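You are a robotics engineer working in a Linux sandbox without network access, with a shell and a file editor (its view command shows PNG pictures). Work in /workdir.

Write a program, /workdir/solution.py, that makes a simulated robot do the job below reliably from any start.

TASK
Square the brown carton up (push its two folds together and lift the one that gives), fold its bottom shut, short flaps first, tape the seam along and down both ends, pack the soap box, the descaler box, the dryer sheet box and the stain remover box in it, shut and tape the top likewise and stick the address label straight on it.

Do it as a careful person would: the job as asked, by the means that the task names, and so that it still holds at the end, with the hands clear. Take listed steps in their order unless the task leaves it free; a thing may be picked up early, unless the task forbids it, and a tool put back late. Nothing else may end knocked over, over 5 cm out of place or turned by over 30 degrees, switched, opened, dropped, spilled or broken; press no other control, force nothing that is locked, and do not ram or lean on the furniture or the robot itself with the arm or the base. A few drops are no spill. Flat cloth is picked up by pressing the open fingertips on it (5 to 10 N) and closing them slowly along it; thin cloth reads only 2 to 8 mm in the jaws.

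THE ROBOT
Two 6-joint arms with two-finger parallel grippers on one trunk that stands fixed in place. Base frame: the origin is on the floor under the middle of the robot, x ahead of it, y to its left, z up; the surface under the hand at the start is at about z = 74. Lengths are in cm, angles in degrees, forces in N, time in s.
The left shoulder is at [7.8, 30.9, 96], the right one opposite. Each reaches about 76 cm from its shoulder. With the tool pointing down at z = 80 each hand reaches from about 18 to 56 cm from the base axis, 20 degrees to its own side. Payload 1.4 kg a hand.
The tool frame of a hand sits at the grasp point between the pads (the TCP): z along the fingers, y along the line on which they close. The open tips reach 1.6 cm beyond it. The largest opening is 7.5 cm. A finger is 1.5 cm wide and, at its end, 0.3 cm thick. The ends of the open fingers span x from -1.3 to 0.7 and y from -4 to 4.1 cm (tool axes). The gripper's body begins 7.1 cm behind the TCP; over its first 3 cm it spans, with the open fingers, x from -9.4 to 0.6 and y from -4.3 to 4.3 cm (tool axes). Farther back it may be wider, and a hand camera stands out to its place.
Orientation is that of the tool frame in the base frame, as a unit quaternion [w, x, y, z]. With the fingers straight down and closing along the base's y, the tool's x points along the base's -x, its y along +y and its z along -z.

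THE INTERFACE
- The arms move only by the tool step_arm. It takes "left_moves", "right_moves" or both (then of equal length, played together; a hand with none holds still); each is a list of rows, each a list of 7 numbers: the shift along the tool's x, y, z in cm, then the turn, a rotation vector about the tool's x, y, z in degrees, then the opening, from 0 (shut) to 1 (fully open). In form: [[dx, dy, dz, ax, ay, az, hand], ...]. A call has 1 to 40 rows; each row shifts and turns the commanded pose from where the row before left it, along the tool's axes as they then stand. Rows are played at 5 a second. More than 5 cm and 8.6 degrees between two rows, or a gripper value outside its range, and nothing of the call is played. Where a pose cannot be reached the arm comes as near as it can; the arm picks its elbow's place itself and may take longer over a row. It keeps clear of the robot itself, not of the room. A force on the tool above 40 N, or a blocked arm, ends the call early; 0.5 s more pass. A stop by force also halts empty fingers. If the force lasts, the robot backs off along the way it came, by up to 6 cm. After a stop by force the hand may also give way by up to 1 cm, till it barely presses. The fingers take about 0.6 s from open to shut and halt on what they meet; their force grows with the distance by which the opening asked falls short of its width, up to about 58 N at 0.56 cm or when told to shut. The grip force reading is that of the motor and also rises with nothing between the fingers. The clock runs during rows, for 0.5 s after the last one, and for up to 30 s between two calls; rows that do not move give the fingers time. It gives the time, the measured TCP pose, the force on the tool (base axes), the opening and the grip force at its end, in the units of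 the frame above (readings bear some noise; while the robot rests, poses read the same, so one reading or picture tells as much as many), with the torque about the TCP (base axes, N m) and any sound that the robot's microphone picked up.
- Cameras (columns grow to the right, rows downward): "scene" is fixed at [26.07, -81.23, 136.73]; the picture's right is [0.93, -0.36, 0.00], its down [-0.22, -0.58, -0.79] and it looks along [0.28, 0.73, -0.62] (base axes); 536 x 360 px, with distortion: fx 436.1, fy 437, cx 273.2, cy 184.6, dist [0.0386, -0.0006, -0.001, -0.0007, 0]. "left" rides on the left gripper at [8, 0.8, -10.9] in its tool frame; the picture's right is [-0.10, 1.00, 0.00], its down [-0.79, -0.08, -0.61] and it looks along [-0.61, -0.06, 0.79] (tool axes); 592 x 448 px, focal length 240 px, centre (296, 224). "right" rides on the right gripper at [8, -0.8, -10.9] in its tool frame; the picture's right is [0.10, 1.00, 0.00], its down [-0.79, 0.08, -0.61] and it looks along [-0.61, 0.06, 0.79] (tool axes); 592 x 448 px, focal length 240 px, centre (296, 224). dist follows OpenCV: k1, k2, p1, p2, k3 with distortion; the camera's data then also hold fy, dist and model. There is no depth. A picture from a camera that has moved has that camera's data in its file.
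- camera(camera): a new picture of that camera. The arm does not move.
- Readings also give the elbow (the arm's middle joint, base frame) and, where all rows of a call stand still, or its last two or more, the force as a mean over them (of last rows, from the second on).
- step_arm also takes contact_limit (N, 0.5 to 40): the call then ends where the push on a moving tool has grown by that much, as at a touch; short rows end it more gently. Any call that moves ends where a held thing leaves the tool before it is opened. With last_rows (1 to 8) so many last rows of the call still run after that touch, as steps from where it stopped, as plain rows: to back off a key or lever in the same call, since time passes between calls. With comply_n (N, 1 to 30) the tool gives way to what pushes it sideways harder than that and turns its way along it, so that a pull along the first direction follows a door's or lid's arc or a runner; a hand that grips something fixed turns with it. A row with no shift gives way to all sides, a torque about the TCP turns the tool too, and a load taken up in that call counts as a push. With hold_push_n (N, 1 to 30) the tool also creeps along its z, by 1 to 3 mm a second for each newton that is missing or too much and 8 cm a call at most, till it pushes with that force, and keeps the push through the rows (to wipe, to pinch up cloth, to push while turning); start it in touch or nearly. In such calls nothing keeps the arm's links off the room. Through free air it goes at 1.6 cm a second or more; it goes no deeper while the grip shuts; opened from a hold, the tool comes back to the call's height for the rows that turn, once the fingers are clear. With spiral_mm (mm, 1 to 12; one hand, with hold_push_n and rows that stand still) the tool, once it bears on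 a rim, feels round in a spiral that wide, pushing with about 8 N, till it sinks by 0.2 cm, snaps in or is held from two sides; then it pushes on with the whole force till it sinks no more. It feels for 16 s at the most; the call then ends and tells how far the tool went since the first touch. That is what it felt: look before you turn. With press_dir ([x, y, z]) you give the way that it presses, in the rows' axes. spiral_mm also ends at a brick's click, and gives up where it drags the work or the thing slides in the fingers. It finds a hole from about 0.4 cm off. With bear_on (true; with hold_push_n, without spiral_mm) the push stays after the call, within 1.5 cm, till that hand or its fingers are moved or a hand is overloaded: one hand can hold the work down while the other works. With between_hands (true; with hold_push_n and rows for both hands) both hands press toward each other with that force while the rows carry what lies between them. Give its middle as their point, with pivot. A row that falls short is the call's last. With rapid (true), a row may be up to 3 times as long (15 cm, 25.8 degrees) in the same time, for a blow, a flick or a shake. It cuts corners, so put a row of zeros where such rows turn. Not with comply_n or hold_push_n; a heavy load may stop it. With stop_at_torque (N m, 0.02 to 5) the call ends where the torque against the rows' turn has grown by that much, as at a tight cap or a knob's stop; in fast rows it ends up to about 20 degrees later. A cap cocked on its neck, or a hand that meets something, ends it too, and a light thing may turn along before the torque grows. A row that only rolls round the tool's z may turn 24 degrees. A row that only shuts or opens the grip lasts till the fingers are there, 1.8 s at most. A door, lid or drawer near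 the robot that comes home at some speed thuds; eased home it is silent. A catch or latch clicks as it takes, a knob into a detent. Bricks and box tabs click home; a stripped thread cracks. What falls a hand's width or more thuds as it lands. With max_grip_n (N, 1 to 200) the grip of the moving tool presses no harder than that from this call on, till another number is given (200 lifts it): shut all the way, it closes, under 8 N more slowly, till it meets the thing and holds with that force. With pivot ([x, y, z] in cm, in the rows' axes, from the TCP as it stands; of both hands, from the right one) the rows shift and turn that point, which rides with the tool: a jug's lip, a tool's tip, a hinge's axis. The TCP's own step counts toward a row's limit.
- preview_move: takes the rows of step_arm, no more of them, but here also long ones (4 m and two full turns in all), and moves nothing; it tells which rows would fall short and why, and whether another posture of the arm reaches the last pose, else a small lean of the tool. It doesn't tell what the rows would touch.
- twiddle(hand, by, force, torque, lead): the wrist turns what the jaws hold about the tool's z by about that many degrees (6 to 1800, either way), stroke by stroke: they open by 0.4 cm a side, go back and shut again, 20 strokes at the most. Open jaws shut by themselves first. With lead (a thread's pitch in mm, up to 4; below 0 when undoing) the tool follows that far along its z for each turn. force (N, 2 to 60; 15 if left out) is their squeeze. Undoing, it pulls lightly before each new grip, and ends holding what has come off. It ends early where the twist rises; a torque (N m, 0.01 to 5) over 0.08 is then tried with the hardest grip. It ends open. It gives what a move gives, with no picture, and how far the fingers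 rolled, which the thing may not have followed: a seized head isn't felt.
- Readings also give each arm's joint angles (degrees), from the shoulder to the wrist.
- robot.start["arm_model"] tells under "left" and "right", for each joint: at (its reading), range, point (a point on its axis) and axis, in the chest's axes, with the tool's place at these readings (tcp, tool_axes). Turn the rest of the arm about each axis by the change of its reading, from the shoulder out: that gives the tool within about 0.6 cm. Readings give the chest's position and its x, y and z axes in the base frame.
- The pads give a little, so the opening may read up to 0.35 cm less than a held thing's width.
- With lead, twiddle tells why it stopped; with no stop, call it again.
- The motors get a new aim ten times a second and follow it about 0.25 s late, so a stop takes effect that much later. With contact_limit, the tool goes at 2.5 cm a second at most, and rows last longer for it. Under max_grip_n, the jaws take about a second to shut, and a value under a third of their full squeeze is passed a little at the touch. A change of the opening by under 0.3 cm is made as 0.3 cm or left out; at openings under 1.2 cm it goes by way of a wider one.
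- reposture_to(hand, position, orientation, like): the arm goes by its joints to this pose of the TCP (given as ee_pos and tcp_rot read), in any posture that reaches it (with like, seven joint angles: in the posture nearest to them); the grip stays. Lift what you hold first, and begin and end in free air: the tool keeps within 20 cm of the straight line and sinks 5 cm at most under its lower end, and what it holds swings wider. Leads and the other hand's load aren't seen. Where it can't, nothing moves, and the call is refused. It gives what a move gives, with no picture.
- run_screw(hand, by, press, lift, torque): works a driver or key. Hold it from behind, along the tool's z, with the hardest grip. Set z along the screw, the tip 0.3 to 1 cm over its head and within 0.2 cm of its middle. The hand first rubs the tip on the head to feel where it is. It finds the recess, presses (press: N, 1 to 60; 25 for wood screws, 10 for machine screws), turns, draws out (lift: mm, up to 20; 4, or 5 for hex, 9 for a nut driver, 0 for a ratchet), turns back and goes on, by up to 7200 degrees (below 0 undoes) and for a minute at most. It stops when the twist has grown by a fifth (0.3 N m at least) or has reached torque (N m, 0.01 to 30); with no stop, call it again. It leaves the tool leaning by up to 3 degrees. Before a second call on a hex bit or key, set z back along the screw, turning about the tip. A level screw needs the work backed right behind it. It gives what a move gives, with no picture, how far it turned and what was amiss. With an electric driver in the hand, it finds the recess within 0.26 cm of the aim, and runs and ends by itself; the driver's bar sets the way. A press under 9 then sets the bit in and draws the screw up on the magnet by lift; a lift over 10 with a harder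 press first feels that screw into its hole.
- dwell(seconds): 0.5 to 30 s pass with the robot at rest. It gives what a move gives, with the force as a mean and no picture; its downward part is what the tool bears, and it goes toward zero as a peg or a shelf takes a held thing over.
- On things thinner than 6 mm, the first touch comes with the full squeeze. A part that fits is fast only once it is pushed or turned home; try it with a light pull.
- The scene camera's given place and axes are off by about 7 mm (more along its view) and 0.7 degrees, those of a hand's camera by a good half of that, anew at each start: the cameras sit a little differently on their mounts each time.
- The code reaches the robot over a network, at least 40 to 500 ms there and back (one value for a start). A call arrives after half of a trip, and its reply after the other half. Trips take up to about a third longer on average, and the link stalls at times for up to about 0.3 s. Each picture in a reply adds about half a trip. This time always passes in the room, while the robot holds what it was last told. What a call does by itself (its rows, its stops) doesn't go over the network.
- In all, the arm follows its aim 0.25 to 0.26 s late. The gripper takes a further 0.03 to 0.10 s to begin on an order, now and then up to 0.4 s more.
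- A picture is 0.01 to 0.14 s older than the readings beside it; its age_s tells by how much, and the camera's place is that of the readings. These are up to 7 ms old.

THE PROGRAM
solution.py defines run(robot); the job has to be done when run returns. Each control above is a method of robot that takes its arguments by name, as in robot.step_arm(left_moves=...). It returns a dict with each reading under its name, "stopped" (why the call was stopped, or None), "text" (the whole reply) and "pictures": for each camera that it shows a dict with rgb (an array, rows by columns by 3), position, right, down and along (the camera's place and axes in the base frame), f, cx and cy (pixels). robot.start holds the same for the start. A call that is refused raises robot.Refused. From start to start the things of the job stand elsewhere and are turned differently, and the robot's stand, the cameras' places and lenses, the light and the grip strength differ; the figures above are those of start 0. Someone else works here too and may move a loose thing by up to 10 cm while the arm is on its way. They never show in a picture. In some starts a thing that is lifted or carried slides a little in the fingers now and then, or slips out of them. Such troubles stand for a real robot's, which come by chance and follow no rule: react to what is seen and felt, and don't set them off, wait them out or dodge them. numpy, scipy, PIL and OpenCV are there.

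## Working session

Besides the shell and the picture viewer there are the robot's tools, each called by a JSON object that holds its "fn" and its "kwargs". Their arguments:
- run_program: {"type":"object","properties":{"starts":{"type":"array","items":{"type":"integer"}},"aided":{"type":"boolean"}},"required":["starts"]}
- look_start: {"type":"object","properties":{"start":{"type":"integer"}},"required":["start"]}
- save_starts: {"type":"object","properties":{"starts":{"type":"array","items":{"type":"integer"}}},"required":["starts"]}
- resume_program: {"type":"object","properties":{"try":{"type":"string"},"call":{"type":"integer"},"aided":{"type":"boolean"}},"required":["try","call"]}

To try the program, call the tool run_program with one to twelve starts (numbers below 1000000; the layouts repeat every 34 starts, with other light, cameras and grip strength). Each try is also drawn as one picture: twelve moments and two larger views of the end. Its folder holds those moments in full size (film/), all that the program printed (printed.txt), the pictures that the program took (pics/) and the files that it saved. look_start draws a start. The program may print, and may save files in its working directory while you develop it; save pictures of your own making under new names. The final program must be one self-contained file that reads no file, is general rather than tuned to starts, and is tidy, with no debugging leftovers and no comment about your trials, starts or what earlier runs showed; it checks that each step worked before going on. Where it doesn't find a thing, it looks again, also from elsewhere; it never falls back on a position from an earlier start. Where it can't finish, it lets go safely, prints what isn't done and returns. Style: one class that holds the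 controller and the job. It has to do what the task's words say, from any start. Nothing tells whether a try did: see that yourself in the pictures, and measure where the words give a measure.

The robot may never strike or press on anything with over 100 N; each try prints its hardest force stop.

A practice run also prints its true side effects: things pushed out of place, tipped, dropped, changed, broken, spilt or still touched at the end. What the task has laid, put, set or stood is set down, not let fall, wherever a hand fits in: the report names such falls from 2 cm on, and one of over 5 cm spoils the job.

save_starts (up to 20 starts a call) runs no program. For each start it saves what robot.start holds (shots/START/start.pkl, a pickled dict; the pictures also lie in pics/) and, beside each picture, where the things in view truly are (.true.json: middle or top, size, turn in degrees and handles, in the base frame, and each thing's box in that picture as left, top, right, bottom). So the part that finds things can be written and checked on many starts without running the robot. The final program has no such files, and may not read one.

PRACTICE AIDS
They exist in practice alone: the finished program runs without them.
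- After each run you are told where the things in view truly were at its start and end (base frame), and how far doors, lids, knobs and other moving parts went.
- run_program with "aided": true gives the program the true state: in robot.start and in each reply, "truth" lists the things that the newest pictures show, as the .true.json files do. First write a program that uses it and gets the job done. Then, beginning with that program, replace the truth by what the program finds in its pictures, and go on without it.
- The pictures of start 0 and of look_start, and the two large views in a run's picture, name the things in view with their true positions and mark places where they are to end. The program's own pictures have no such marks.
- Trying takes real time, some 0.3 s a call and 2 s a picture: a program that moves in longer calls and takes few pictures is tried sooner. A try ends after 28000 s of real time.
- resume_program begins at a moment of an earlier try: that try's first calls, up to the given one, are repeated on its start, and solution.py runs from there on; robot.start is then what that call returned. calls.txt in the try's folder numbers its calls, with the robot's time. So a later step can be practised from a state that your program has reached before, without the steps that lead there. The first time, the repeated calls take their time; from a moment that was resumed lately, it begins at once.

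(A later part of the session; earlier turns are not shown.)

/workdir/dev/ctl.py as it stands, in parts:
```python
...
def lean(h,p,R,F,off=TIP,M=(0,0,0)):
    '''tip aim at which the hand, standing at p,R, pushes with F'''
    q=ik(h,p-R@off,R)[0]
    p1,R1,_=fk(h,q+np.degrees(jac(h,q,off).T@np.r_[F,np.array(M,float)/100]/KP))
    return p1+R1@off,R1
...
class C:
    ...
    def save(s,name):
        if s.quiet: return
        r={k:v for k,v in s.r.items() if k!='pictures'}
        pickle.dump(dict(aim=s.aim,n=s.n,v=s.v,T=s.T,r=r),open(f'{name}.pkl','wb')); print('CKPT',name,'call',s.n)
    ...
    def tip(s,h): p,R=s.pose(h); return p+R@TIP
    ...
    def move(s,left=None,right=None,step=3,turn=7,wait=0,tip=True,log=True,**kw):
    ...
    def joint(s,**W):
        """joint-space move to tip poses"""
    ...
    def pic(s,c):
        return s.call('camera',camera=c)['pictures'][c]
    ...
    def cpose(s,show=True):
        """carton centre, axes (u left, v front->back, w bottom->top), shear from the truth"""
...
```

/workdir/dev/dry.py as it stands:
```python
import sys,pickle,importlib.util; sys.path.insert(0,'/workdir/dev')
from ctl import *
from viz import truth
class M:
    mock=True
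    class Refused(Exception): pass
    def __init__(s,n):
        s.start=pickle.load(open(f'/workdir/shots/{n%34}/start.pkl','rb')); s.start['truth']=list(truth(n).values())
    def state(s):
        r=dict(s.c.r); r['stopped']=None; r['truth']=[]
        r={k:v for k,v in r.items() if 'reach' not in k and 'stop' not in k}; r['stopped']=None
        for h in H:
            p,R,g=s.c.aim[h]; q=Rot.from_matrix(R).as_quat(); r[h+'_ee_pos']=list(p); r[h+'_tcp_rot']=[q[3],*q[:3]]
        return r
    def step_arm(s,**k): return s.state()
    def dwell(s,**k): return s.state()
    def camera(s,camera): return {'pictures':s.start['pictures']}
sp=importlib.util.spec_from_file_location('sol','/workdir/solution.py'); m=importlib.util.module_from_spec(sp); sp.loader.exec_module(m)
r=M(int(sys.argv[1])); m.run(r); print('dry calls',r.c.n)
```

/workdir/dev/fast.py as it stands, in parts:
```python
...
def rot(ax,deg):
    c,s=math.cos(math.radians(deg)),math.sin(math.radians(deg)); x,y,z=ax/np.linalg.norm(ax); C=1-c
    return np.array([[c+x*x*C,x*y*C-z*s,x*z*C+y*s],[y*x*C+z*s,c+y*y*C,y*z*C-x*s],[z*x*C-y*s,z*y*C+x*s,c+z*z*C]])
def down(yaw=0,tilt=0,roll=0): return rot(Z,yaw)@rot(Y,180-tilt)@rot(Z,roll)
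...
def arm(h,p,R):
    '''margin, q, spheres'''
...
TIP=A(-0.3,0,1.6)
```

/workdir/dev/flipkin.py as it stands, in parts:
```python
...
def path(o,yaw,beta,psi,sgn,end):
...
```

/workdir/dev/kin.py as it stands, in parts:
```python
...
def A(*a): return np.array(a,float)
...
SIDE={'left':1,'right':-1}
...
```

```bash
cd /workdir; cat > tmp/k4.py <<'E'
import sys,itertools; sys.path.insert(0,'/workdir/dev')
from fast import *
np.set_printoptions(precision=0,suppress=True,linewidth=200)
for zt in (91.3,84):
 for yaw in (70,80,90):
  for x,y in ((36,-15),(36,-22),(44,-15),(44,-22)):
    G=rot(Z,yaw); o=A(x,y,zt); s=f'{zt} {yaw} {x} {y}:'
    for h,k in SIDE.items():
      for t in (30,42,55):
        R=G@down(90+90*k,t)
        m=min((arm(h,o+G@A(k*u,0,z)-R@TIP,R)[:2] for u,z in((13,5.5),(5,1),(6.5,-4.5),(8,9))),key=lambda a:a[0])
        s+=f' {h[0]}{t}:{m[0]:.0f}'+(str(m[1][3:]) if h=='right' and t==42 else '')
    print(s)
E
python tmp/k4.py; cat runs/026_start3/solution.py; cat runs/023_start3/solution.py
```

```text
91.3 70 36 -15: l30:-16 l42:8 l55:23 r30:18 r42:20[ 68. -42. -83.] r55:17
91.3 70 36 -22: l30:-36 l42:-22 l55:14 r30:10 r42:8[  80.  -41. -103.] r55:-0
91.3 70 44 -15: l30:-44 l42:-35 l55:-25 r30:17 r42:24[ 64. -40. -66.] r55:25
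91.3 70 44 -22: l30:-62 l42:-50 l55:-37 r30:10 r42:12[ 76. -42. -94.] r55:7
91.3 80 36 -15: l30:8 l42:26 l55:38 r30:12 r42:12[ 76. -42. -96.] r55:6
91.3 80 36 -22: l30:-24 l42:12 l55:41 r30:4 r42:0[  88.  -40. -113.] r55:-10
91.3 80 44 -15: l30:-31 l42:-17 l55:21 r30:9 r42:12[ 76. -42. -81.] r55:8
91.3 80 44 -22: l30:-50 l42:-33 l55:-14 r30:2 r42:0[ 88. -42. -96.] r55:-8
91.3 90 36 -15: l30:19 l42:38 l55:45 r30:6 r42:4[  84.  -41. -108.] r55:-5
91.3 90 36 -22: l30:-15 l42:32 l55:50 r30:-2 r42:-8[  96.  -40. -112.] r55:-18
91.3 90 44 -15: l30:-20 l42:20 l55:41 r30:0 r42:-1[ 89. -42. -94.] r55:-9
91.3 90 44 -22: l30:-39 l42:-18 l55:29 r30:-7 r42:-13[ 101.  -41. -108.] r55:-24
84 70 36 -15: l30:17 l42:28 l55:34 r30:35 r42:30[  9. -39. -63.] r55:23
84 70 36 -22: l30:-19 l42:14 l55:36 r30:26 r42:15[  63.  -41. -103.] r55:-0
84 70 44 -15: l30:-28 l42:-19 l55:0 r30:34 r42:40[ 47. -41. -78.] r55:33
84 70 44 -22: l30:-46 l42:-35 l55:-23 r30:27 r42:24[ 60. -42. -94.] r55:13
84 80 36 -15: l30:28 l42:43 l55:38 r30:29 r42:22[ 59. -42. -96.] r55:8
84 80 36 -22: l30:10 l42:37 l55:42 r30:15 r42:5[  71.  -40. -113.] r55:-10
84 80 44 -15: l30:-14 l42:22 l55:36 r30:26 r42:26[ 60. -42. -92.] r55:16
84 80 44 -22: l30:-33 l42:-17 l55:24 r30:19 r42:12[  72.  -41. -106.] r55:-0
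84 90 36 -15: l30:37 l42:54 l55:45 r30:20 r42:10[  68.  -41. -108.] r55:-4
84 90 36 -22: l30:27 l42:51 l55:50 r30:6 r42:-4[  79.  -37. -122.] r55:-18
84 90 44 -15: l30:19 l42:42 l55:41 r30:17 r42:14[  73.  -41. -104.] r55:2
84 90 44 -22: l30:-22 l42:20 l55:46 r30:10 r42:1[  84.  -39. -117.] r55:-11
import sys; sys.path.insert(0,'/workdir/dev')
from ctl import *
def run(robot):
    c=C(robot,'/workdir/runs/023_start3/a.pkl')
    o1,Rc,sh=c.cpose()
    yaw=np.degrees(np.arctan2(Rc[1,0],Rc[0,0])); o=A(o1[0],o1[1],0)
    def hands(yl,ys,z,g):
        return {h:(o+rot(Z,yl)@A(s*10.65,0,z),rot(Z,ys-90)@down(0,15),g) for h,s in SIDE.items()}
    def seq(W,**k): c.move(**{h:[w[h][:3] for w in W] for h in H},**k); return c.cpose()
    c.move(right=(A(43,-10,102),None))
    c.joint(**hands(yaw,yaw+sh,101,0.6))
    seq([hands(yaw,yaw+sh,95.5,0.6)],wait=1); seq([hands(yaw,yaw+sh,95.5,0)],wait=3)
    seq([hands(90-s/2,90+s/2,96.3,0) for s in (0,10,20,30,38)],step=1.5,wait=2)
    seq([hands(90-s/2,90+s/2,96.3,0) for s in (30,20,10,0)]+[hands(90,90,95.3,0)],step=1.5,wait=2)
    seq([hands(90,90,95.3,0.5)],wait=3)
    o1,Rc,sh=seq([hands(90,90,101,0.5)]); c.save('a')
    o=A(38,0,0); F=rot(Z,90)
    if not c.quiet: F=rot(Z,np.degrees(np.arctan2(Rc[1,0],Rc[0,0]))); o=A(o1[0],o1[1],0)
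    P=lambda x,y,z:o+F@A(x,y,z)
    RR={'left':F@down(180,42),'right':F@down(0,42)}
    M={h:30 for h in H}
    def fold(a,r=5.8,off=0.7,k=1):
        W={}; a=np.radians(a)
        for h,s in SIDE.items():
            p=P(s*(10.65-r*np.sin(a)+off*np.cos(a)),0,91.3+r*np.cos(a)+off*np.sin(a)); n=F@A(-s*np.cos(a),0,-np.sin(a))
            W[h]=(*lean(h,p,RR[h],n*k*M[h]/r),0,p,n)
        return W
    c.joint(left=(P(14,0,102),RR['left'],0),right=(P(-14,0,102),RR['right'],0))
    seq([fold(-10,k=0)])
    for ss in ((0,10,20),(30,40),(50,60),(70,80,90),(100,110),(120,)):
        W=[fold(s,k=min(s/20,1)) for s in ss]
        seq(W,step=1.5,wait=1)
        for h in H: M[h]+=np.dot(W[-1][h][3]-c.tip(h),W[-1][h][4])*8
        if not c.quiet: print('   M',A(*M.values()))
    c.move(left=(P(7,0,96),RR['left']),right=(P(-7,0,96),RR['right'])); c.cpose()
    c.move(left=(P(14,0,102),RR['left']),right=(P(-14,0,102),RR['right']))
    c.pic('scene'); c.cpose(); c.save('b')
import sys; sys.path.insert(0,'/workdir/dev')
from ctl import *
def run(robot):
    c=C(robot,'/workdir/runs/021_start3/a.pkl')
    o,Rc,sh=c.cpose()
    p,R0=c.tip('right'),c.aim['right'][1]; F=rot(Z,-2.5)
    R1=rot(Y,43)@F.T@R0; p1=A(38+7.5,-1,74+24.8-3.7)
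    c.move(right=[(p+A(-3,0,1.5),F@rot(Y,8)@F.T@R0),(p1+A(-2,0,3.5),rot(Y,30)@F.T@R0),(p1+A(0,0,1.5),R1)],step=1.5,turn=4,wait=1); c.cpose()
    c.move(right=(p1,R1),step=1); c.move(right=(p1,R1,0.5),wait=3,max_grip_n=200)
    c.move(right=(p1+A(0,0,5.5),rot(Y,-15)@R1),wait=1); o1,Rc,sh=c.cpose(); c.save('a')
    o=A(38,0,0); F=rot(Z,90)
    if not c.quiet: F=rot(Z,np.degrees(np.arctan2(Rc[1,0],Rc[0,0]))); o=A(o1[0],o1[1],0)
    P=lambda x,y,z:o+F@A(x,y,z)
    RR={'left':F@down(180,25),'right':F@down(0,25)}
    M={h:30 for h in H}
    def fold(a,r=5.8,off=0.7,k=1):
        W={}; a=np.radians(a)
        for h,s in SIDE.items():
            p=P(s*(10.65-r*np.sin(a)+off*np.cos(a)),0,91.3+r*np.cos(a)+off*np.sin(a)); n=F@A(-s*np.cos(a),0,-np.sin(a))
            W[h]=(*lean(h,p,RR[h],n*k*M[h]/r),0,p,n)
        return W
    c.move(right=(P(-8,-6,102),None))
    c.joint(left=(P(14,0,102),RR['left'],0),right=(P(-14,0,102),RR['right'],0))
    c.move(**{h:w[:3] for h,w in fold(-15,k=0).items()}); c.cpose()
    for ss in ((0,10,20),(30,40),(50,60),(70,80,90),(100,110),(120,)):
        W=[fold(s,k=min(s/20,1)) for s in ss]
        c.move(**{h:[w[h][:3] for w in W] for h in H},step=1.5,wait=1); c.cpose()
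        for h in H: M[h]+=np.dot(W[-1][h][3]-c.tip(h),W[-1][h][4])*8
        if not c.quiet: print('   M',M)
    c.move(left=(P(7,0,96),RR['left']),right=(P(-7,0,96),RR['right'])); c.cpose()
    c.move(left=(P(14,0,102),RR['left']),right=(P(-14,0,102),RR['right']))
    c.pic('scene'); c.cpose(); c.save('b')
```

```bash
cd /workdir; cat runs/032_start3/solution.py | sed -n 3,40p; head -18 runs/032_start3/printed.txt
```

```text
def run(robot):
    c=C(robot,'/workdir/runs/026_start3/b.pkl')
    o1,Rc,sh=c.cpose()
    yaw=np.degrees(np.arctan2(Rc[1,0],Rc[0,0])); o=A(o1[0],o1[1],91.65); G=rot(Z,yaw)
    P=lambda x,y,z:o+G@A(x,y,z)
    def pinch(b,x=-6.5,g=0,F=A(0,0,0),at=None,M=0,pose=None):
        oo,GG=pose or (o,G)
        Q=GG@rot(X,-b); p=oo+GG@A(0,-7.5,0)+Q@A(x,-0.15,4.0)
        Mv=-GG@X*M+(np.cross(at-p,F) if at is not None else 0)
        return (*lean('right',p,Q@down(0,69),F,M=Mv),g)
    RL=G@down(180,42)
    def press(x,z,F=0): return (*lean('left',P(x,2.5,z),RL,A(0,0,-F)),0)
    c.move(left=[press(6,10),press(-5.5,5)],right=(P(-18,-7.65,9),G@down(-10,55),0.6))
    c.move(left=press(-5.5,-0.8,4),right=[pinch(0,-13,0.6),pinch(0,g=0.6)],wait=1); c.move(right=(None,None,0),wait=3)
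    c.move(right=pinch(15,F=A(0,0,-4),M=30),step=1,turn=4,wait=1)
    c.move(left=[press(-5.5,4),press(5.5,4),press(5.5,-0.8,4)],step=2)
    c.move(right=pinch(47,F=A(0,0,-4),M=40),step=1,turn=4,wait=1); c.cpose()
    c.move(left=[press(7,4),press(12,11),(A(38,22,102),down(-50,25))],right=pinch(47))
    o2=A(43,-3,91.65); G2=rot(Z,27)
    c.move(right=[pinch(47,pose=(o+(o2-o)*t+Z*0.7*(0<t<1),slerp(G,G2,t))) for t in (0.01,0.25,0.5,0.75,0.99,1)],step=1.5,turn=5,wait=1)
    o,G=o2,G2; c.cpose(); c.save('a')
    c.move(right=pinch(66,F=A(0,0,-4),M=40),step=1,turn=4,wait=1); c.cpose()
    RR={'left':G@rot(X,-35)@down(0,10),'right':G@rot(X,35)@down(0,28)}
    def fold(h,a,M,x,r=5.8,off=0.7):
        a=np.radians(a); s=SIDE[h]
        p=P(x,s*(7.5-r*np.sin(a)+off*np.cos(a)),r*np.cos(a)+off*np.sin(a)); n=G@A(0,-s*np.cos(a),-np.sin(a))*M/r
        return (*lean(h,p,RR[h],n),0),n,p
    c.joint(left=(P(4,12,10),RR['left'],0))
    for ss in (((-10,66),(0,66),(10,66),(20,66)),((30,66),(45,66)),((50,55),(55,45)),((70,42),(90,42))):
        W=[fold('left',a,42*np.clip(a/20,0,1),4) for a,b in ss]
        c.move(left=[w[0] for w in W],right=[pinch(s[1],F=-w[1]*A(1,1,0),at=w[2],M=40*(s[1]-35)/31) for w,s in zip(W,ss)],step=1.5,wait=1); c.cpose()
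    c.move(left=[fold('left',a,M,4)[0] for a,M in((70,20),(45,0),(30,0))],right=pinch(34)); c.cpose()
    c.move(right=(None,None,0.4),wait=2); c.move(right=[pinch(34,-13,g=0.4),(P(-13,-12,7),RR['right'],0)]); c.cpose()
    for ss in (((15,0),(30,0),(40,10),(50,25)),((60,35),(75,40)),((90,42),),((90,55),)):
        c.move(**{h:[fold(h,a,M,2*s)[0] for a,M in ss] for h,s in SIDE.items()},step=1.5,wait=1); c.cpose()
    c.pic('scene')
    c.move(**{h:[fold(h,a,M,2*s)[0] for a,M in((85,35),(60,8),(30,0))]+[(P(2*s,s*11,9),RR[h],0)] for h,s in SIDE.items()}); c.cpose()
    t=c.T['red tape gun']; F=rot(Z,t['yaw']); og=A(*t['handles'][0])
   carton c[38.3  0.7 86.6] yaw -1 u_z 0 w_el -90 shear -2 n10 bB:1 fB:0 lB:70 lt:1 rB:68 rt:-0
#84 L tip[35.9 -4.4 96.7] e[0.2 0.3 0. ] 0d F[-1.  1. -1.] g0.00 R tip[ 45.6 -17.3 100.7] e[-0.1  0.1  0. ] 1d F[ 0. -0. -0.] g4.49
#85 L tip[35.9 -4.2 90.2] e[ 0.9 -0.7  1.3] 3d F[ 0. -1.  3.] g0.00 R tip[45.9 -5.9 95.6] e[ 0.1 -0.  -0.1] 0d F[2. 0. 0.] g4.49
#86 R tip[45.9 -5.9 95.6] e[ 0.  -0.1 -0.1] 0d F[ 0. -0.  0.] g0.27
#87 R tip[45.1 -6.  95.4] e[0.2 0.5 1.6] 3d F[2. 0. 5.] g0.27
#88 L tip[35.8  6.6 90.7] e[ 0.7 -0.6  1.3] 3d F[ 2. -0.  3.] g0.00
#89 R tip[43.2 -5.9 94.5] e[0.6 0.5 1.8] 3d F[1. 1. 2.] g0.27
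   carton c[38.2  0.8 86.6] yaw -1 u_z -0 w_el -90 shear -2 n12 bB:46 bt:1 fB:0 ft:1 lB:115 lt:1 rB:88 rt:-0
#90 L tip[ 38.1  22.2 102. ] e[0.1 0.2 0. ] 0d F[-2.  1. -1.] g0.00 R tip[43.1 -5.7 94.6] e[0.2 0.1 0.1] 0d F[-1. -1.  1.] g0.27
#91 R tip[ 39.5 -10.2  95. ] e[ 0.2 -0.1  0.5] 1d F[-1. -2.  3.] g0.27
   carton c[43.4 -3.2 87. ] yaw -63 u_z 1 w_el -88 shear -1 n11 bB:44 bt:1 fB:0 ft:2 lB:85 rB:88 rt:-0
CKPT a call 91
#92 R tip[ 38.9 -10.   93.2] e[0.5 0.3 2. ] 7d F[ 1. -0.  4.] g0.27
   carton c[43.4 -3.7 86.6] yaw -65 u_z -0 w_el -90 shear -2 n11 bB:67 bt:1 fB:0 ft:2 lB:87 rB:89 rt:-0
#93 L tip[ 41.3   9.8 101.9] e[0.2 0.3 0.3] 0d F[-0. -0.  0.] g0.00
#94 L tip[43.9  4.3 97.6] e[-0.6  2.  -0.6] 4d F[-3.  7.  3.] g0.00 R tip[38.9 -9.3 93.3] e[ 0.8 -4.   0.3] 11d F[ 1. -6. -0.] g0.28
   carton c[43.2 -3.1 86.7] yaw -64 u_z -0 w_el -90 shear -2 n11 bB:68 bt:1 fB:16 ft:2 lB:87 rB:89 rt:-0
#95 L tip[44.   4.2 94.6] e[-0.6  2.5 -0.2] 5d F[-4.  6.  4.] g0.00 R tip[ 38.9 -10.   93.2] e[ 0.5 -3.6  0.2] 10d F[ 1. -5.  0.] g0.28
```

```bash
cd /workdir
cat > solution.py <<'E'
import sys; sys.path.insert(0,'/workdir/dev')
from ctl import *
def run(robot):
    c=C(robot,'/workdir/runs/021_start3/a.pkl')
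    o,Rc,sh=c.cpose()
    p,R0=c.tip('right'),c.aim['right'][1]; F=rot(Z,-2.5)
    R1=rot(Y,43)@F.T@R0; p1=A(40+7.5,-16,74+24.8-3.7)
    c.move(right=[(p+A(-3,-2,2),F@rot(Y,8)@F.T@R0),(p1+A(-2,0,3.5),rot(Y,30)@F.T@R0),(p1+A(0,0,1.5),R1)],step=1.5,turn=4,wait=1); c.cpose()
    c.move(right=(p1,R1),step=1); c.move(right=(p1,R1,0.5),wait=3,max_grip_n=200)
    c.move(right=(p1+A(0,0,5.5),rot(Y,-15)@R1),wait=1); o1,Rc,sh=c.cpose(); c.save('a')
    o=A(40,-15,0); F=rot(Z,90)
    if not c.quiet: F=rot(Z,np.degrees(np.arctan2(Rc[1,0],Rc[0,0]))); o=A(o1[0],o1[1],0)
    P=lambda x,y,z:o+F@A(x,y,z)
    RR={'left':F@down(180,45),'right':F@down(-25,42)}; gg={'left':1,'right':0}
    M={h:30 for h in H}
    def fold(a,r=5.8,off=0.7,k=1):
        W={}; a=np.radians(a)
        for h,s in SIDE.items():
            p=P(s*(10.65-r*np.sin(a)+off*np.cos(a)),0,91.3+r*np.cos(a)+off*np.sin(a)); n=F@A(-s*np.cos(a),0,-np.sin(a))
            W[h]=(*lean(h,p,RR[h],n*k*M[h]/r),gg[h],p,n)
        return W
    def seq(W,**k): c.move(**{h:[w[h][:3] for w in W] for h in H},**k); return c.cpose()
    c.move(right=(P(-9,0,102),None))
    c.joint(left=(P(14,0,101),RR['left'],1),right=(P(-14,0,101),RR['right'],0))
    seq([fold(-20,k=0)])
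    for ss in ((-5,0),(5,10),(15,20),(30,40),(50,60),(70,80,90),(100,110),(120,)):
        W=[fold(s,k=np.clip(s/20,0.2,1)) for s in ss]
        seq(W,step=1.5,wait=1,log=False)
        if ss[0]>=15:
          for h in H: M[h]+=np.dot(W[-1][h][3]-c.tip(h),W[-1][h][4])*8
        if not c.quiet: print('   M',A(*M.values()),[F.T@(c.tip(h)-W[-1][h][3]) for h in H])
    c.move(left=(P(7,0,96),RR['left']),right=(P(-7,0,96),RR['right'])); c.cpose()
    c.move(left=(P(14,0,101),RR['left']),right=(P(-14,0,101),RR['right']))
    c.pic('scene'); c.cpose(); c.save('b')
E
python dev/dry.py 3
```

```text
dry calls 78
```

{"fn": "resume_program", "kwargs": {"try": "021_start3", "call": 60, "aided": true}}

```text
start 3: the program ran to its end; ended at 159 s after 18 calls; force stops 0; side effects: none; picture: runs/037_start3/film.png
truly, at the start (base frame, cm): brown carton middle [42.4, -1.5, 74.2], turned -90.0 degrees; soap box middle [29.6, 16.2, 75.6], turned 169.0 degrees; brown carton inside top [37.9, -1.5, 81.8], turned -90.0 degrees; descaler box middle [44.7, 35.2, 76.1], turned 68.0 degrees; dryer sheet box middle [46.5, 22.9, 75.8], turned 116.0 degrees; stain remover box middle [57.9, 13.4, 75.8], turned -13.0 degrees; address label middle [56.9, 25.5, 81.5], turned -90.0 degrees; brown carton back bottom flap middle [33.5, -16.5, 75.1], turned to 0.0 degrees (shut 90.0, open 0.0); brown carton front bottom flap middle [33.5, -1.5, 74.2], turned to 0.0 degrees (shut 90.0, open 0.0); brown carton left bottom flap middle [33.9, 1.5, 74.8], turned to 0.0 degrees (shut 90.0, open 0.0); brown carton right bottom flap middle [33.9, -19.5, 74.4], turned to -0.0 degrees (shut 90.0, open 0.0); brown carton back wall middle [42.4, -16.5, 75.1], turned to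 178.0 degrees (shut 90.0, open 0.0); brown carton left wall middle [42.4, 1.5, 74.8], turned to 2.0 degrees (shut 90.0, open 0.0); brown carton right wall middle [42.4, -19.5, 74.4], turned to 2.0 degrees (shut 90.0, open 0.0); brown carton back top flap middle [51.3, -16.5, 75.1], turned to 0.0 degrees (shut 90.0, open 0.0); brown carton front top flap middle [51.3, -1.5, 74.2], turned to 0.0 degrees (shut 90.0, open 0.0)
truly, at the end (base frame, cm): brown carton middle [31.3, -17.9, 86.6], turned -33.0 degrees; soap box middle [29.4, 17.0, 75.6], turned 176.0 degrees; descaler box middle [44.7, 35.2, 76.1], turned 68.0 degrees; dryer sheet box middle [46.5, 22.9, 75.8], turned 116.0 degrees; stain remover box middle [58.2, 14.2, 75.8], turned -23.0 degrees; address label middle [56.9, 25.5, 81.5], turned -90.0 degrees; brown carton right bottom flap middle [47.3, -20.9, 95.1], turned to 0.2 degrees (shut 90.0, open 0.0); brown carton front bottom flap middle [31.3, -17.9, 95.5], turned to -1.2 degrees (shut 90.0, open 0.0); brown carton back bottom flap middle [45.5, -12.2, 95.5], turned to 0.6 degrees (shut 90.0, open 0.0); brown carton left bottom flap middle [29.5, -9.3, 95.1], turned to 1.4 degrees (shut 90.0, open 0.0); brown carton right wall middle [47.3, -20.9, 86.6], turned to 53.5 degrees (shut 90.0, open 0.0); brown carton back wall middle [45.5, -12.2, 86.6], turned to 126.5 degrees (shut 90.0, open 0.0); brown carton left wall middle [29.5, -9.2, 86.6], turned to 53.5 degrees (shut 90.0, open 0.0); brown carton right top flap middle [47.3, -21.0, 78.2], turned to -1.4 degrees (shut 90.0, open 0.0); brown carton back top flap middle [45.5, -12.2, 77.8], turned to 0.8 degrees (shut 90.0, open 0.0); brown carton left top flap middle [29.5, -9.2, 78.2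], turned to 0.3 degrees (shut 90.0, open 0.0)
truly, parts that move: brown carton back bottom flap turns from 90 (shut) to 0 (open) degrees: 0 at the start, -1.9 to 1.9 on the way, 0.6 at the end; brown carton front bottom flap turns from 90 (shut) to 0 (open) degrees: 0 at the start, -6.2 to 0.3 on the way, -1.2 at the end; brown carton left bottom flap turns from 90 (shut) to 0 (open) degrees: 0 at the start, 0 to 5.6 on the way, 1.4 at the end; brown carton right bottom flap turns from 90 (shut) to 0 (open) degrees: -0 at the start, -3.5 to 2.6 on the way, 0.2 at the end; brown carton back wall turns from 90 (shut) to 0 (open) degrees: 178 at the start, 98.6 to 178 on the way, 126.5 at the end; brown carton left wall turns from 90 (shut) to 0 (open) degrees: 2 at the start, 2 to 81.4 on the way, 53.5 at the end; brown carton right wall turns from 90 (shut) to 0 (open) degrees: 2 at the start, 2 to 81.4 on the way, 53.5 at the end; brown carton back top flap turns from 90 (shut) to 0 (open) degrees: 0 at the start, 0 to 0.8 on the way, 0.8 at the end
2 0.2] 0d F[-1.  0. -0.] g3.79
#64 R tip[ 47.6 -15.7 100.4] e[ 0.1  0.3 -0.2] 1d F[ 1. -1.  0.] g3.79
   carton c[ 40.6 -13.4  86.6] yaw -1 u_z -0 w_el -90 shear -20 n10 bB:1 bt:0 fB:0 lB:1 rB:-0 rt:-0
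CKPT a call 64
#65 R tip[ 40.6 -22.2 102. ] e[ 0.1  0.2 -0. ] 0d F[ 3. -1.  2.] g3.79
#66 L tip[ 40.9   1.  101. ] e[0.1 0.4 0. ] 1d F[ 3. -1.  1.] g7.50 R tip[ 40.5 -27.4 101.2] e[0.1 0.  0.2] 1d F[0. 1. 0.] g0.00
#67 L tip[41.  -0.1 97. ] e[ 0.2 -0.   0.5] 1d F[-0.  1.  1.] g7.50 R tip[ 40.6 -26.7  96.7] e[0.2 0.  0.2] 0d F[ 2. -1.  1.] g0.00
   carton c[ 40.6 -13.4  86.6] yaw -1 u_z 0 w_el -90 shear -20 n10 bB:1 fB:0 lB:1 lt:1 rB:-0 rt:-0
   carton c[ 40.  -13.5  86.6] yaw 4 u_z -0 w_el -90 shear -20 n10 bB:1 fB:0 lB:1 lt:1 rB:0 rt:-0
   M [30. 30.] [array([-0.1,  0.1,  0.4]), array([ 0.4, -0.1,  0. ])]
   carton c[ 41.  -13.2  86.6] yaw 22 u_z -0 w_el -90 shear -22 n10 bB:1 fB:0 lB:2 lt:1 rB:3 rt:-0
   M [30. 30.] [array([-0.3,  0.1,  0.2]), array([0.6, 0.1, 0.1])]
   carton c[ 41.2 -13.3  86.7] yaw 36 u_z -0 w_el -90 shear -36 n10 bB:1 fB:0 lB:3 lt:1 rB:1 rt:-0
   M [23.  20.4] [array([-0.9,  0.5, -0.1]), array([ 1.3,  0.5, -0. ])]
   carton c[ 40.4 -13.1  86.6] yaw 45 u_z -0 w_el -90 shear -46 n10 bB:1 fB:-0 lB:3 lt:1 rB:2 rt:-0
   M [19.6 17.5] [array([ 0. ,  0.5, -0.7]), array([ 0.6, -0.1,  0.1])]
   carton c[ 40.4 -12.9  86.6] yaw 50 u_z 0 w_el -90 shear -54 n10 bB:1 fB:-1 ft:-2 lB:3 lt:1 rB:0
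   M [13.5 24.6] [array([ 0.9,  0.5, -1.4]), array([ 0.5, -0.7,  1.3])]
   carton c[ 41.  -12.5  86.6] yaw 54 u_z 0 w_el -90 shear -66 n10 bB:1 fB:-5 ft:-9 lB:6 lt:1 rB:-3
   M [11.6 55.3] [array([ 1.2,  0.1, -0.2]), array([ 0.9, -1.9,  3.8])]
   carton c[ 41.2 -12.4  86.6] yaw 54 u_z 0 w_el -89 shear -68 n10 bB:1 fB:-6 ft:-12 lB:3 lt:1 rB:-3
   M [20.5 95.7] [array([1.1, 0. , 1.6]), array([ 1., -2.,  5.])]
   carton c[ 41.3 -12.3  86.6] yaw 54 u_z 0 w_el -89 shear -68 n10 bB:1 fB:-6 ft:-14 lB:2 lt:1 rB:-4
   M [ 33.4 139. ] [array([ 0.9, -0. ,  2.4]), array([ 1. , -2. ,  5.7])]
#76 L tip[40.7 -6.2 95.5] e[-0.   0.2 -0.5] 1d F[ 2. -0.  0.] g7.50 R tip[ 40.6 -19.7  96.2] e[0.2 0.7 0.1] 1d F[ 3. -0.  1.] g0.00
   carton c[ 38.5 -12.9  86.7] yaw 60 u_z -0 w_el -90 shear -48 n10 bB:1 bt:1 fB:-1 lB:2 rB:0 rt:-1
#77 L tip[ 40.8   0.8 100.2] e[ 0.1  0.1 -0.7] 1d F[ 0. -1.  0.] g7.50 R tip[ 40.3 -27.2 100.9] e[-0.   0.2 -0.1] 0d F[-1.  1. -2.] g0.00
   carton c[ 38.4 -15.   86.6] yaw 57 u_z -0 w_el -90 shear -35 n11 bB:1 bt:1 fB:-1 lB:1 lt:0 rB:0 rt:-1
CKPT b call 78
```

```bash
cd /workdir; for r in 023 024 025 026; do echo == $r; grep -h "carton c" runs/${r}_start3/printed.txt | sed 's/u_z.*shear/sh/; s/ [lrfb]t:[-0-9]*//g' | head -14; done
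```

```text
== 023
   carton c[50.1 -0.  88.3] yaw -3 sh -8 n11 bB:-1 fB:0 lB:1 rB:-0
   carton c[38.5  0.3 87.3] yaw -1 sh -11 n11 bB:-2 fB:0 lB:1 rB:-0
   carton c[38.4  0.5 86.6] yaw -1 sh -10 n11 bB:1 fB:0 lB:1 rB:-0
   carton c[38.4  0.5 86.6] yaw -1 sh -10 n11 bB:1 fB:0 lB:1 rB:-0
   carton c[41.8  0.1 86.6] yaw 17 sh -26 n11 bB:-3 fB:-4 lB:13 rB:12
   carton c[41.9 -0.3 86.6] yaw 19 sh -31 n11 bB:-6 fB:-7 lB:16 rB:15
   carton c[41.7 -1.7 86.6] yaw 22 sh -43 n11 bB:-4 fB:-12 lB:18 rB:9
   carton c[40.3 -5.7 86.6] yaw 25 sh -30 n11 bB:-1 fB:-2 lB:8 rB:2
   carton c[40.2 -5.7 86.6] yaw 25 sh -30 n11 bB:-1 fB:-5 lB:13 rB:2
   carton c[40.1 -5.9 86.6] yaw 25 sh -31 n11 bB:-1 fB:-6 lB:15 rB:2
   carton c[39.6 -5.5 86.6] yaw 26 sh -25 n11 bB:-1 fB:-2 lB:5 rB:2
   carton c[39.7 -5.5 86.6] yaw 26 sh -25 n10 bB:-1 fB:-2 lB:5 rB:2
== 024
== 025
== 026
   carton c[38.4  0.5 86.6] yaw -1 sh -10 n11 bB:1 fB:0 lB:1 rB:-0
   carton c[38.3  0.5 86.6] yaw -1 sh -10 n10 bB:1 fB:0 lB:1 rB:-0
   carton c[38.4  0.8 86.7] yaw -1 sh -11 n10 bB:1 fB:0 lB:2 rB:-0
   carton c[38.3  0.3 87.4] yaw -16 sh 31 n10 bB:1 fB:0 lB:2 rB:0
   carton c[38.2  0.7 86.7] yaw -1 sh 0 n10 bB:1 fB:0 lB:2 rB:-0
   carton c[38.3  0.6 86.6] yaw -1 sh -0 n10 bB:1 fB:0 lB:1 rB:-0
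   carton c[38.3  0.6 86.6] yaw -1 sh -0 n10 bB:1 fB:0 lB:1 rB:-0
   carton c[38.3  0.6 86.6] yaw -1 sh -0 n10 bB:1 fB:0 lB:1 rB:-0
   carton c[38.3  0.7 86.6] yaw -1 sh -2 n10 bB:1 fB:0 lB:17 rB:15
   carton c[38.3  0.7 86.6] yaw -1 sh -2 n10 bB:1 fB:0 lB:32 rB:29
   carton c[38.3  0.7 86.6] yaw -1 sh -2 n10 bB:1 fB:0 lB:56 rB:51
   carton c[38.3  0.7 86.6] yaw -1 sh -2 n10 bB:1 fB:0 lB:104 rB:97
   carton c[38.3  0.7 86.6] yaw -1 sh -2 n10 bB:1 fB:0 lB:126 rB:123
   carton c[38.3  0.7 86.6] yaw -1 sh -2 n10 bB:1 fB:0 lB:135 rB:132
```

```bash
cd /workdir; for r in 024 025; do echo == $r; cat runs/${r}_start*/solution.py | sed -n 4,30p;  cat runs/${r}_start*/printed.txt | cut -c1-200 | head -24; done
```

```text
== 024
    c=C(robot)
    RL=down(-20,10); RR=down(20,10)
    def show(h):
        c.pic('scene'); print('   spring',c.spring(h),c.T['brown carton']['centre'],c.T['brown carton']['yaw'])
    # right on bare table
    c.joint(right=((34,-31,80),RR,0),left=((40,4,80),RL,0))
    c.move(right=((34,-31,74.3),RR),step=1.5)
    c.move(right=lean('right',A(34,-31,74.1),RR,(0,0,-10)),wait=1); show('right')
    for d in (1.5,3,5): c.move(right=lean('right',A(34+d,-31,74.1),RR,(0,0,-10)),step=0.5,wait=1); show('right')
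    c.move(right=((38,-31,80),RR))
    # right on carton, left holds
    c.move(right=((40,-20,80),RR)); c.move(right=((40,-20,75.4),RR),left=((42,0,75.4),RL),step=1.5)
    c.move(right=lean('right',A(40,-20,75.1),RR,(0,0,-10)),wait=1); show('right')
    for d in (1.5,3): c.move(right=lean('right',A(40+d,-20,75.1),RR,(0,0,-10)),step=0.5,wait=1,left=((42,0,77),RL)); show('right')
    c.move(left=lean('left',A(42,0,75.1),RL,(0,0,-25)),wait=1)
    for d in (1.5,3,5): c.move(right=lean('right',A(43,-20+d,75.1),RR,(0,0,-10)),step=0.5,wait=1); show('right')
    c.move(right=((42,-20,82),RR),left=((42,0,82),RL))
#1 R tip[ 34.1 -31.1  80.1] e[ 0.1 -0.1  0.1] 0d F[0. 1. 0.] g0.00 L tip[40.2  4.  80.1] e[ 0.2 -0.   0.1] 0d F[-2.  1.  0.] g0.00
#2 R tip[ 34.2 -31.1  74.6] e[ 0.2 -0.1  0.3] 0d F[-0. -0.  1.] g0.00
   {'stopped in row 2 (right hand)': 'the force on the tool passed its limit at 40 N (the readings are from after the stop); the commanded pose is now the measured one'}
  STOP stopped in row 2 (right hand): the force on the tool passed its limit at 40 N (the readings are from after the stop); the commanded pose is now the measured one
#3 R tip[ 33.6 -31.1  74.1] e[0. 0. 0.] 0d F[-0.  1.  1.] g0.00
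   spring [0. 0. 0.] [42.4, -1.5, 74.2] -90.0
#5 R tip[ 33.5 -31.   73.9] e[-0.2 -0.   1.1] 0d F[-2.  0. 10.] g0.00
   spring [  1.3   0.  -11.1] [42.4, -1.5, 74.2] -90.0
#7 R tip[ 33.6 -30.9  73.9] e[-1.4 -0.   1.1] 3d F[-4. -0. 12.] g0.00
   spring [  2.3  -0.  -11.8] [42.4, -1.5, 74.2] -90.0
#9 R tip[ 33.6 -30.9  73.8] e[-3.2 -0.   1.3] 7d F[-4.  0. 12.] g0.00
   spring [  3.5   0.1 -12. ] [42.4, -1.5, 74.2] -90.0
#11 R tip[ 37.7 -31.1  79.7] e[-0.3 -0.1 -0.3] 1d F[-0.  0. -1.] g0.00
#12 R tip[ 39.8 -20.   80.1] e[-0.2 -0.   0.1] 1d F[-1. -1. -0.] g0.00
#13 L tip[41.9 -0.1 75.8] e[-0.1 -0.1  0.4] 1d F[-1.  2.  0.] g0.00 R tip[ 39.9 -19.9  75.6] e[-0.1  0.1  0.2] 1d F[0. 0. 1.] g0.00
#14 R tip[ 39.5 -20.   75. ] e[1.4 0.5 1.6] 3d F[ 0. -0.  9.] g0.00
   spring [ 0.1 -0.4 -9.4] [42.5, -1.6, 74.5] -91.0
#16 L tip[41.8 -0.  76.5] e[-0.2 -0.  -0.5] 1d F[-0.  0. -1.] g0.00 R tip[ 39.6 -20.2  74.9] e[0.1 0.4 1.7] 1d F[-3. -0. 12.] g0.00
   spring [  1.1  -0.1 -10.5] [42.5, -1.6, 74.5] -91.0
#18 L tip[41.8 -0.  76.6] e[-0.2 -0.  -0.4] 1d F[ 1. -0. -0.] g0.00 R tip[ 39.6 -20.2  74.8] e[-1.2  0.3  1.8] 2d F[-3.  2. 11.] g0.00
   spring [  2.4  -0.3 -11.4] [42.5, -1.6, 74.5] -91.0
#20 L tip[41.1  0.8 74.7] e[ 3.9 -3.3  6.8] 10d F[-0. -1. 24.] g0.00
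#21 R tip[ 39.6 -19.9  75.1] e[-1.2 -0.7  2.1] 3d F[-4. -2. 13.] g0.00
   spring [  2.5   0.8 -13. ] [42.5, -1.5, 74.2] -90.0
== 025
    c=C(robot); c.quiet0=c.quiet
    for name,R,p in (('swing30',rot(X,30)@down(0,10),A(42,-21,0)),('swing55',rot(X,55)@down(0,10),A(42,-21,0)),('fwd40',down(30,40),A(42,-21,0)),('xflank',down(20,45,110),A(42,-21,0)),('flap',down(20,10),A(33,-21,0)),('flap55',rot(X,50)@down(0,0),A(33,-21,0))):
        c.joint(right=(p+A(0,0,82),R,0))
        c.move(right=(p+A(0,0,75.4),R),step=1.5,log=False)
        c.move(right=lean('right',p+A(0,0,75.3),R,(0,0,-8)),step=0.3,turn=0.7,wait=1,log=False)
        p0=c.tip('right'); o=f'{name} {p0}'
        for f in (1,2,3,4.5,6):
            c.move(right=lean('right',p0,R,(0,f,-8)),step=0.4,turn=1,wait=2,log=False)
            o+=f' | {(c.tip("right")-p0)[1]:.1f} F{c.spring("right")[1:]}'
            if (c.tip("right")-p0)[1]>2.5: break
        c.move(right=(c.tip('right')+A(0,0,1),R),step=1,log=False); c.move(right=(p+A(0,0,84),R),log=False)
        c.pic('scene'); print(o,c.T['brown carton']['centre'])
#1 R tip[ 42.2 -21.   82.5] e[0.2 0.  0.5] 1d F[ 1. -0.  1.] g0.00
swing30 [ 41.9 -21.2  74.9] | 0.0 F[ 1.1 -7.3] | 0.1 F[ 1.9 -7.4] | 0.2 F[ 2.5 -7.3] | 0.4 F[ 3.7 -7.2] | 0.9 F[ 3.4 -6.3] [42.4, -0.9, 74.2]
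#12 R tip[ 42.  -21.1  82.1] e[-0.  -0.1  0.1] 0d F[0. 1. 1.] g0.00
swing55 [ 41.9 -21.3  74.9] | 0.1 F[ 0.6 -7.4] | 0.2 F[ 1.1 -7.4] | 0.2 F[ 2.  -7.3] | 0.3 F[ 3.4 -7.4] | 0.5 F[ 4.  -7.1] [42.5, -0.9, 74.2]
#23 R tip[ 41.9 -21.   81.8] e[-0.1 -0.  -0.2] 1d F[ 2.  1. -0.] g0.00
fwd40 [ 42.1 -21.1  75.4] | 0.1 F[ 0.8 -7.4] | 0.2 F[ 1.5 -7.2] | 0.3 F[ 2.4 -7.5] | 0.3 F[ 3.7 -7.5] | 1.2 F[ 3.7 -6.8] [42.6, 0.1, 74.2]
#34 R tip[ 42.1 -20.9  82. ] e[0.1 0.1 0. ] 0d F[-0.  0.  1.] g0.00
  !! 37 right trunk 5.0 table 0.4
  !! 38 right trunk 5.0 table 0.4
  !! 39 right trunk 5.0 table 0.4
  !! 40 right trunk 5.0 table 0.4
  !! 41 right trunk 5.0 table 0.4
xflank [ 41.4 -21.1  74.8] | 0.2 F[ 0.3 -6.9] | 0.2 F[ 1.2 -7. ] | 0.3 F[ 2.  -7.2] | 0.5 F[ 2.7 -6.4] | 1.1 F[ 2.4 -5.7] [42.9, 0.8, 74.2]
#45 R tip[ 33.  -20.9  82.1] e[-0.   0.1  0.1] 1d F[-2. -2. -0.] g0.00
flap [ 32.5 -21.1  74.9] | 0.1 F[ 0.8 -7.4] | 0.1 F[ 1.7 -7.4] | 0.2 F[ 2.6 -7.4] | 0.2 F[ 4.1 -7.5] | 1.3 F[ 3.5 -6.9] [44.0, 1.4, 74.2]
#56 R tip[ 32.9 -20.9  82. ] e[-0.1  0.1  0. ] 0d F[ 2. -1.  1.] g0.00
flap55 [ 33.1 -21.4  74.7] | 0.0 F[ 0.4 -7.2] | 0.1 F[ 1.1 -7.1] | 0.1 F[ 2.  -7.2] | 0.3 F[ 2.8 -7. ] | 0.6 F[ 2.4 -6.1] [44.0, 1.4, 74.2]
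```

```bash
cd /workdir
cat >> dev/ctl.py <<'E'
    def servo(s,W,bias,gain=0.7,**kw):
        """W: hand -> list of (tip,R,g,F[,M]); feed-forward force, carried bias; updates the bias from the last point"""
        a={h:[(lambda l:(l[0]+bias[h],l[1],w[2]))(lean(h,w[0],w[1],w[3],M=w[4] if len(w)>4 else (0,0,0))) for w in W[h]] for h in W}
        ok=s.move(**a,**kw)
        if not s.quiet:
            for h in W: bias[h]=bias[h]+gain*(W[h][-1][0]-s.tip(h))
        return ok
E
cat > solution.py <<'E'
import sys; sys.path.insert(0,'/workdir/dev')
from ctl import *
O=np.zeros(3)
def run(robot):
    c=C(robot,'/workdir/runs/021_start3/a.pkl')
    o,Rc,sh=c.cpose()
    p,R0=c.tip('right'),c.aim['right'][1]; F=rot(Z,-2.5)
    R1=rot(Y,43)@F.T@R0; p1=A(40+7.5,-16,74+24.8-3.7)
    c.move(right=[(p+A(-3,-2,2),F@rot(Y,8)@F.T@R0),(p1+A(-2,0,3.5),rot(Y,30)@F.T@R0),(p1+A(0,0,1.5),R1)],step=1.5,turn=4,wait=1)
    c.move(right=(p1,R1),step=1,wait=1); o1,Rc,sh=c.cpose(); c.save('a')
    if c.quiet: o1,Rc,sh=A(40.6,-13.4,0),rot(Z,89),-20
    G=rot(Z,np.degrees(np.arctan2(Rc[1,0],Rc[0,0]))); s=np.radians(sh)
    o=A(o1[0],o1[1],91.3)+G@A(7.5*np.sin(s),7.5-7.5*np.cos(s),0)   # centre once square, far wall fixed
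    P=lambda x,y,z:o+G@A(x,y,z)
    print('R at',G.T@(p1-o))
    RL=G@down(180,45); b={h:O for h in H}
    def fold(a,M,v=-1.5,g=1,r=5.8,off=0.5,du=0):
        a=np.radians(a); p=P(du+10.65-r*np.sin(a)+off*np.cos(a),v,r*np.cos(a)+off*np.sin(a)); n=G@A(-np.cos(a),0,-np.sin(a))*M/r
        return p,RL,g,n
    def both(*W):
        c.servo({'left':list(W),'right':[(p1,R1,0,-w[3]*A(1,1,0)-Z*2,np.cross(w[0]-p1,-w[3]*A(1,1,0))) for w in W]},b,0.5,step=1,wait=1,log=False); c.cpose()
        if not c.quiet: print('    eL',G.T@(c.tip('left')-W[-1][0]),'eR',G.T@(c.tip('right')-p1),'b',G.T@b['left'],G.T@b['right'])
    c.joint(left=(P(17,-1.5,8),RL,1))
    both(fold(0,0,du=5)); both(fold(0,5,du=1.5)); both(fold(5,12)); both(fold(12,25)); both(fold(22,32)); both(fold(35,32))
    both(fold(50,32,-1,0.5)); both(fold(70,32,0,0),fold(90,32,0,0)); both(fold(110,35,0,0),fold(130,38,0,0))
    c.move(left=[(P(7,0,3),RL),(P(15,0,7),RL)],right=(p1,R1)); c.cpose(); c.pic('scene'); c.save('b')
E
python dev/dry.py 3
```

```text
R at [ 0.1 -7.4  3.8]
  !! 69 arms 0.4
  !! 70 arms 0.1
  !! 71 arms 0.5
dry calls 74
```

{"fn": "resume_program", "kwargs": {"try": "021_start3", "call": 60, "aided": true}}

```text
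start 3: the program ran to its end; ended at 155 s after 14 calls; force stops 0; side effects: parcel back bottom is still touched; picture: runs/038_start3/film.png
truly, at the start (base frame, cm): brown carton middle [42.4, -1.5, 74.2], turned -90.0 degrees; soap box middle [29.6, 16.2, 75.6], turned 169.0 degrees; brown carton inside top [37.9, -1.5, 81.8], turned -90.0 degrees; descaler box middle [44.7, 35.2, 76.1], turned 68.0 degrees; dryer sheet box middle [46.5, 22.9, 75.8], turned 116.0 degrees; stain remover box middle [57.9, 13.4, 75.8], turned -13.0 degrees; address label middle [56.9, 25.5, 81.5], turned -90.0 degrees; brown carton back bottom flap middle [33.5, -16.5, 75.1], turned to 0.0 degrees (shut 90.0, open 0.0); brown carton front bottom flap middle [33.5, -1.5, 74.2], turned to 0.0 degrees (shut 90.0, open 0.0); brown carton left bottom flap middle [33.9, 1.5, 74.8], turned to 0.0 degrees (shut 90.0, open 0.0); brown carton right bottom flap middle [33.9, -19.5, 74.4], turned to -0.0 degrees (shut 90.0, open 0.0); brown carton back wall middle [42.4, -16.5, 75.1], turned to 178.0 degrees (shut 90.0, open 0.0); brown carton left wall middle [42.4, 1.5, 74.8], turned to 2.0 degrees (shut 90.0, open 0.0); brown carton right wall middle [42.4, -19.5, 74.4], turned to 2.0 degrees (shut 90.0, open 0.0); brown carton back top flap middle [51.3, -16.5, 75.1], turned to 0.0 degrees (shut 90.0, open 0.0); brown carton front top flap middle [51.3, -1.5, 74.2], turned to 0.0 degrees (shut 90.0, open 0.0)
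truly, at the end (base frame, cm): brown carton middle [32.2, -19.7, 86.8], turned -90.0 degrees; soap box middle [29.4, 17.0, 75.6], turned 176.0 degrees; brown carton inside top [39.9, -19.8, 91.2], turned -90.0 degrees; descaler box middle [44.7, 35.2, 76.1], turned 68.0 degrees; dryer sheet box middle [46.5, 22.9, 75.8], turned 116.0 degrees; stain remover box middle [58.2, 14.2, 75.8], turned -23.0 degrees; address label middle [56.9, 25.5, 81.5], turned -90.0 degrees; brown carton back bottom flap middle [47.3, -17.6, 95.6], turned to 1.5 degrees (shut 90.0, open 0.0); brown carton left bottom flap middle [39.9, -8.3, 95.4], turned to 4.2 degrees (shut 90.0, open 0.0); brown carton back wall middle [47.4, -17.5, 86.8], turned to 81.2 degrees (shut 90.0, open 0.0); brown carton right bottom flap middle [39.7, -29.4, 95.1], turned to -0.0 degrees (shut 90.0, open 0.0); brown carton left wall middle [39.8, -7.9, 86.9], turned to 98.8 degrees (shut 90.0, open 0.0); brown carton front bottom flap middle [32.2, -19.8, 95.7], turned to 0.3 degrees (shut 90.0, open 0.0); brown carton right wall middle [39.7, -29.3, 86.6], turned to 98.8 degrees (shut 90.0, open 0.0); brown carton back top flap middle [47.3, -17.4, 77.9], turned to 0.4 degrees (shut 90.0, open 0.0); brown carton left top flap middle [39.8, -7.9, 78.4], turned to 1.3 degrees (shut 90.0, open 0.0)
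truly, parts that move: brown carton back bottom flap turns from 90 (shut) to 0 (open) degrees: 0 at the start, -2.1 to 2.2 on the way, 1.5 at the end; brown carton front bottom flap turns from 90 (shut) to 0 (open) degrees: 0 at the start, 0 to 0.3 on the way, 0.3 at the end; brown carton left bottom flap turns from 90 (shut) to 0 (open) degrees: 0 at the start, 0 to 15.5 on the way, 4.2 at the end; brown carton right bottom flap turns from 90 (shut) to 0 (open) degrees: -0 at the start, -0 to -0 on the way, -0 at the end; brown carton back wall turns from 90 (shut) to 0 (open) degrees: 178 at the start, 80.6 to 178 on the way, 81.2 at the end; brown carton left wall turns from 90 (shut) to 0 (open) degrees: 2 at the start, 2 to 99.5 on the way, 98.8 at the end; brown carton right wall turns from 90 (shut) to 0 (open) degrees: 2 at the start, 2 to 99.5 on the way, 98.8 at the end; brown carton back top flap turns from 90 (shut) to 0 (open) degrees: 0 at the start, -0.2 to 1.2 on the way, 0.4 at the end
   carton c[50.1 -0.  88.3] yaw -3 u_z 0 w_el -45 shear -8 n11 bB:-1 bt:0 fB:0 lB:1 lt:1 rB:-0 rt:-0
#61 R tip[ 47.6 -16.   96.6] e[ 0.1  0.  -0. ] 1d F[-2. -0. -1.] g0.29
#62 R tip[ 47.7 -15.8  95.3] e[0.1 0.2 0.2] 0d F[2. 1. 3.] g0.29
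   carton c[ 40.6 -13.4  86.7] yaw -1 u_z 0 w_el -90 shear -20 n10 bB:2 bt:0 fB:0 lB:1 rB:-0 rt:-0
CKPT a call 62
R at [ 0.1 -7.4  3.8]
#63 L tip[41.9  1.5 99.1] e[ 0.1  0.5 -0.1] 1d F[-4.  1. -2.] g7.50
   carton c[ 40.6 -13.4  86.7] yaw -1 u_z 0 w_el -90 shear -20 n10 bB:2 bt:0 fB:0 lB:1 lt:1 rB:-0
    eL [ 0.4 -0.1  0.2] eR [ 0.  -0.2  0.2] b [-0.2  0.  -0.1] [-0.   0.1 -0.1]
   carton c[ 40.2 -14.6  86.6] yaw -1 u_z 0 w_el -90 shear -11 n10 bB:2 bt:0 fB:0 lB:1 lt:1 rB:-0
    eL [-0.1 -0.1 -0. ] eR [ 0.2 -0.1  0.2] b [-0.2  0.1 -0.1] [-0.1  0.2 -0.2]
   carton c[ 40.  -16.   86.6] yaw -0 u_z 0 w_el -90 shear -1 n10 bB:2 bt:0 fB:0 lB:5 lt:1 rB:-0
    eL [-0.3 -0.1  0.2] eR [ 0.3 -0.1  0.2] b [-0.   0.1 -0.2] [-0.3  0.2 -0.3]
   carton c[ 40.  -16.   86.7] yaw -0 u_z 0 w_el -90 shear -1 n10 bB:2 bt:0 fB:0 lB:10 lt:1 rB:-0
    eL [-0.2  0.   0.2] eR [ 0.3 -0.   0.2] b [ 0.1  0.1 -0.3] [-0.4  0.2 -0.4]
   carton c[ 40.  -16.1  86.7] yaw -0 u_z 0 w_el -90 shear 1 n10 bB:2 bt:0 fB:0 lB:15 lt:1 rB:-0
    eL [ 0.4  0.1 -0.5] eR [ 0.3 -0.1  0.2] b [-0.2  0.1 -0.1] [-0.6  0.2 -0.5]
  !! 69 arms 0.9
   carton c[ 40.  -16.7  86.6] yaw -0 u_z 0 w_el -90 shear 1 n10 bB:2 bt:0 fB:0 lB:16 lt:1 rB:-0
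    eL [ 1.4  0.1 -1.3] eR [-0.1 -0.1  0.2] b [-0.8  0.   0.6] [-0.5  0.3 -0.6]
  !! 70 arms -0.4
   carton c[ 39.9 -17.2  86.6] yaw -0 u_z 0 w_el -90 shear 3 n10 bB:2 bt:-0 fB:0 lB:15 lt:1 rB:-0
    eL [ 2.4  0.1 -1.7] eR [-0.3 -0.   0.2] b [-2.  -0.   1.5] [-0.4  0.3 -0.7]
  !! 71 arms -0.9
   carton c[ 39.9 -18.5  86.6] yaw -1 u_z 0 w_el -90 shear 9 n10 bB:-0 bt:0 fB:0 lB:15 lt:1 rB:-0
    eL [ 2.9  1.3 -0.2] eR [-1.  -0.1  0.1] b [-3.5 -0.7  1.5] [ 0.2  0.3 -0.7]
   carton c[ 40.  -19.3  86.6] yaw -1 u_z 0 w_el -90 shear 5 n10 bB:1 bt:1 fB:0 lB:15 lt:1 rB:-0
    eL [ 1.5 -0.9  3.4] eR [-2.4 -0.3  0.1] b [-4.2 -0.2 -0.2] [ 1.4  0.5 -0.8]
#73 L tip[40.5 -1.1 98.1] e[ 0.2 -0.1 -0.2] 1d F[ 2. -2.  1.] g0.00 R tip[ 47.4 -17.2  95.4] e[-0.2 -1.1  0.3] 3d F[-0. -2.  0.] g0.29
   carton c[ 39.8 -18.6  86.8] yaw -0 u_z 1 w_el -90 shear 8 n10 bB:2 bt:0 fB:0 lB:4 lt:1 rB:-0
CKPT b call 74
```

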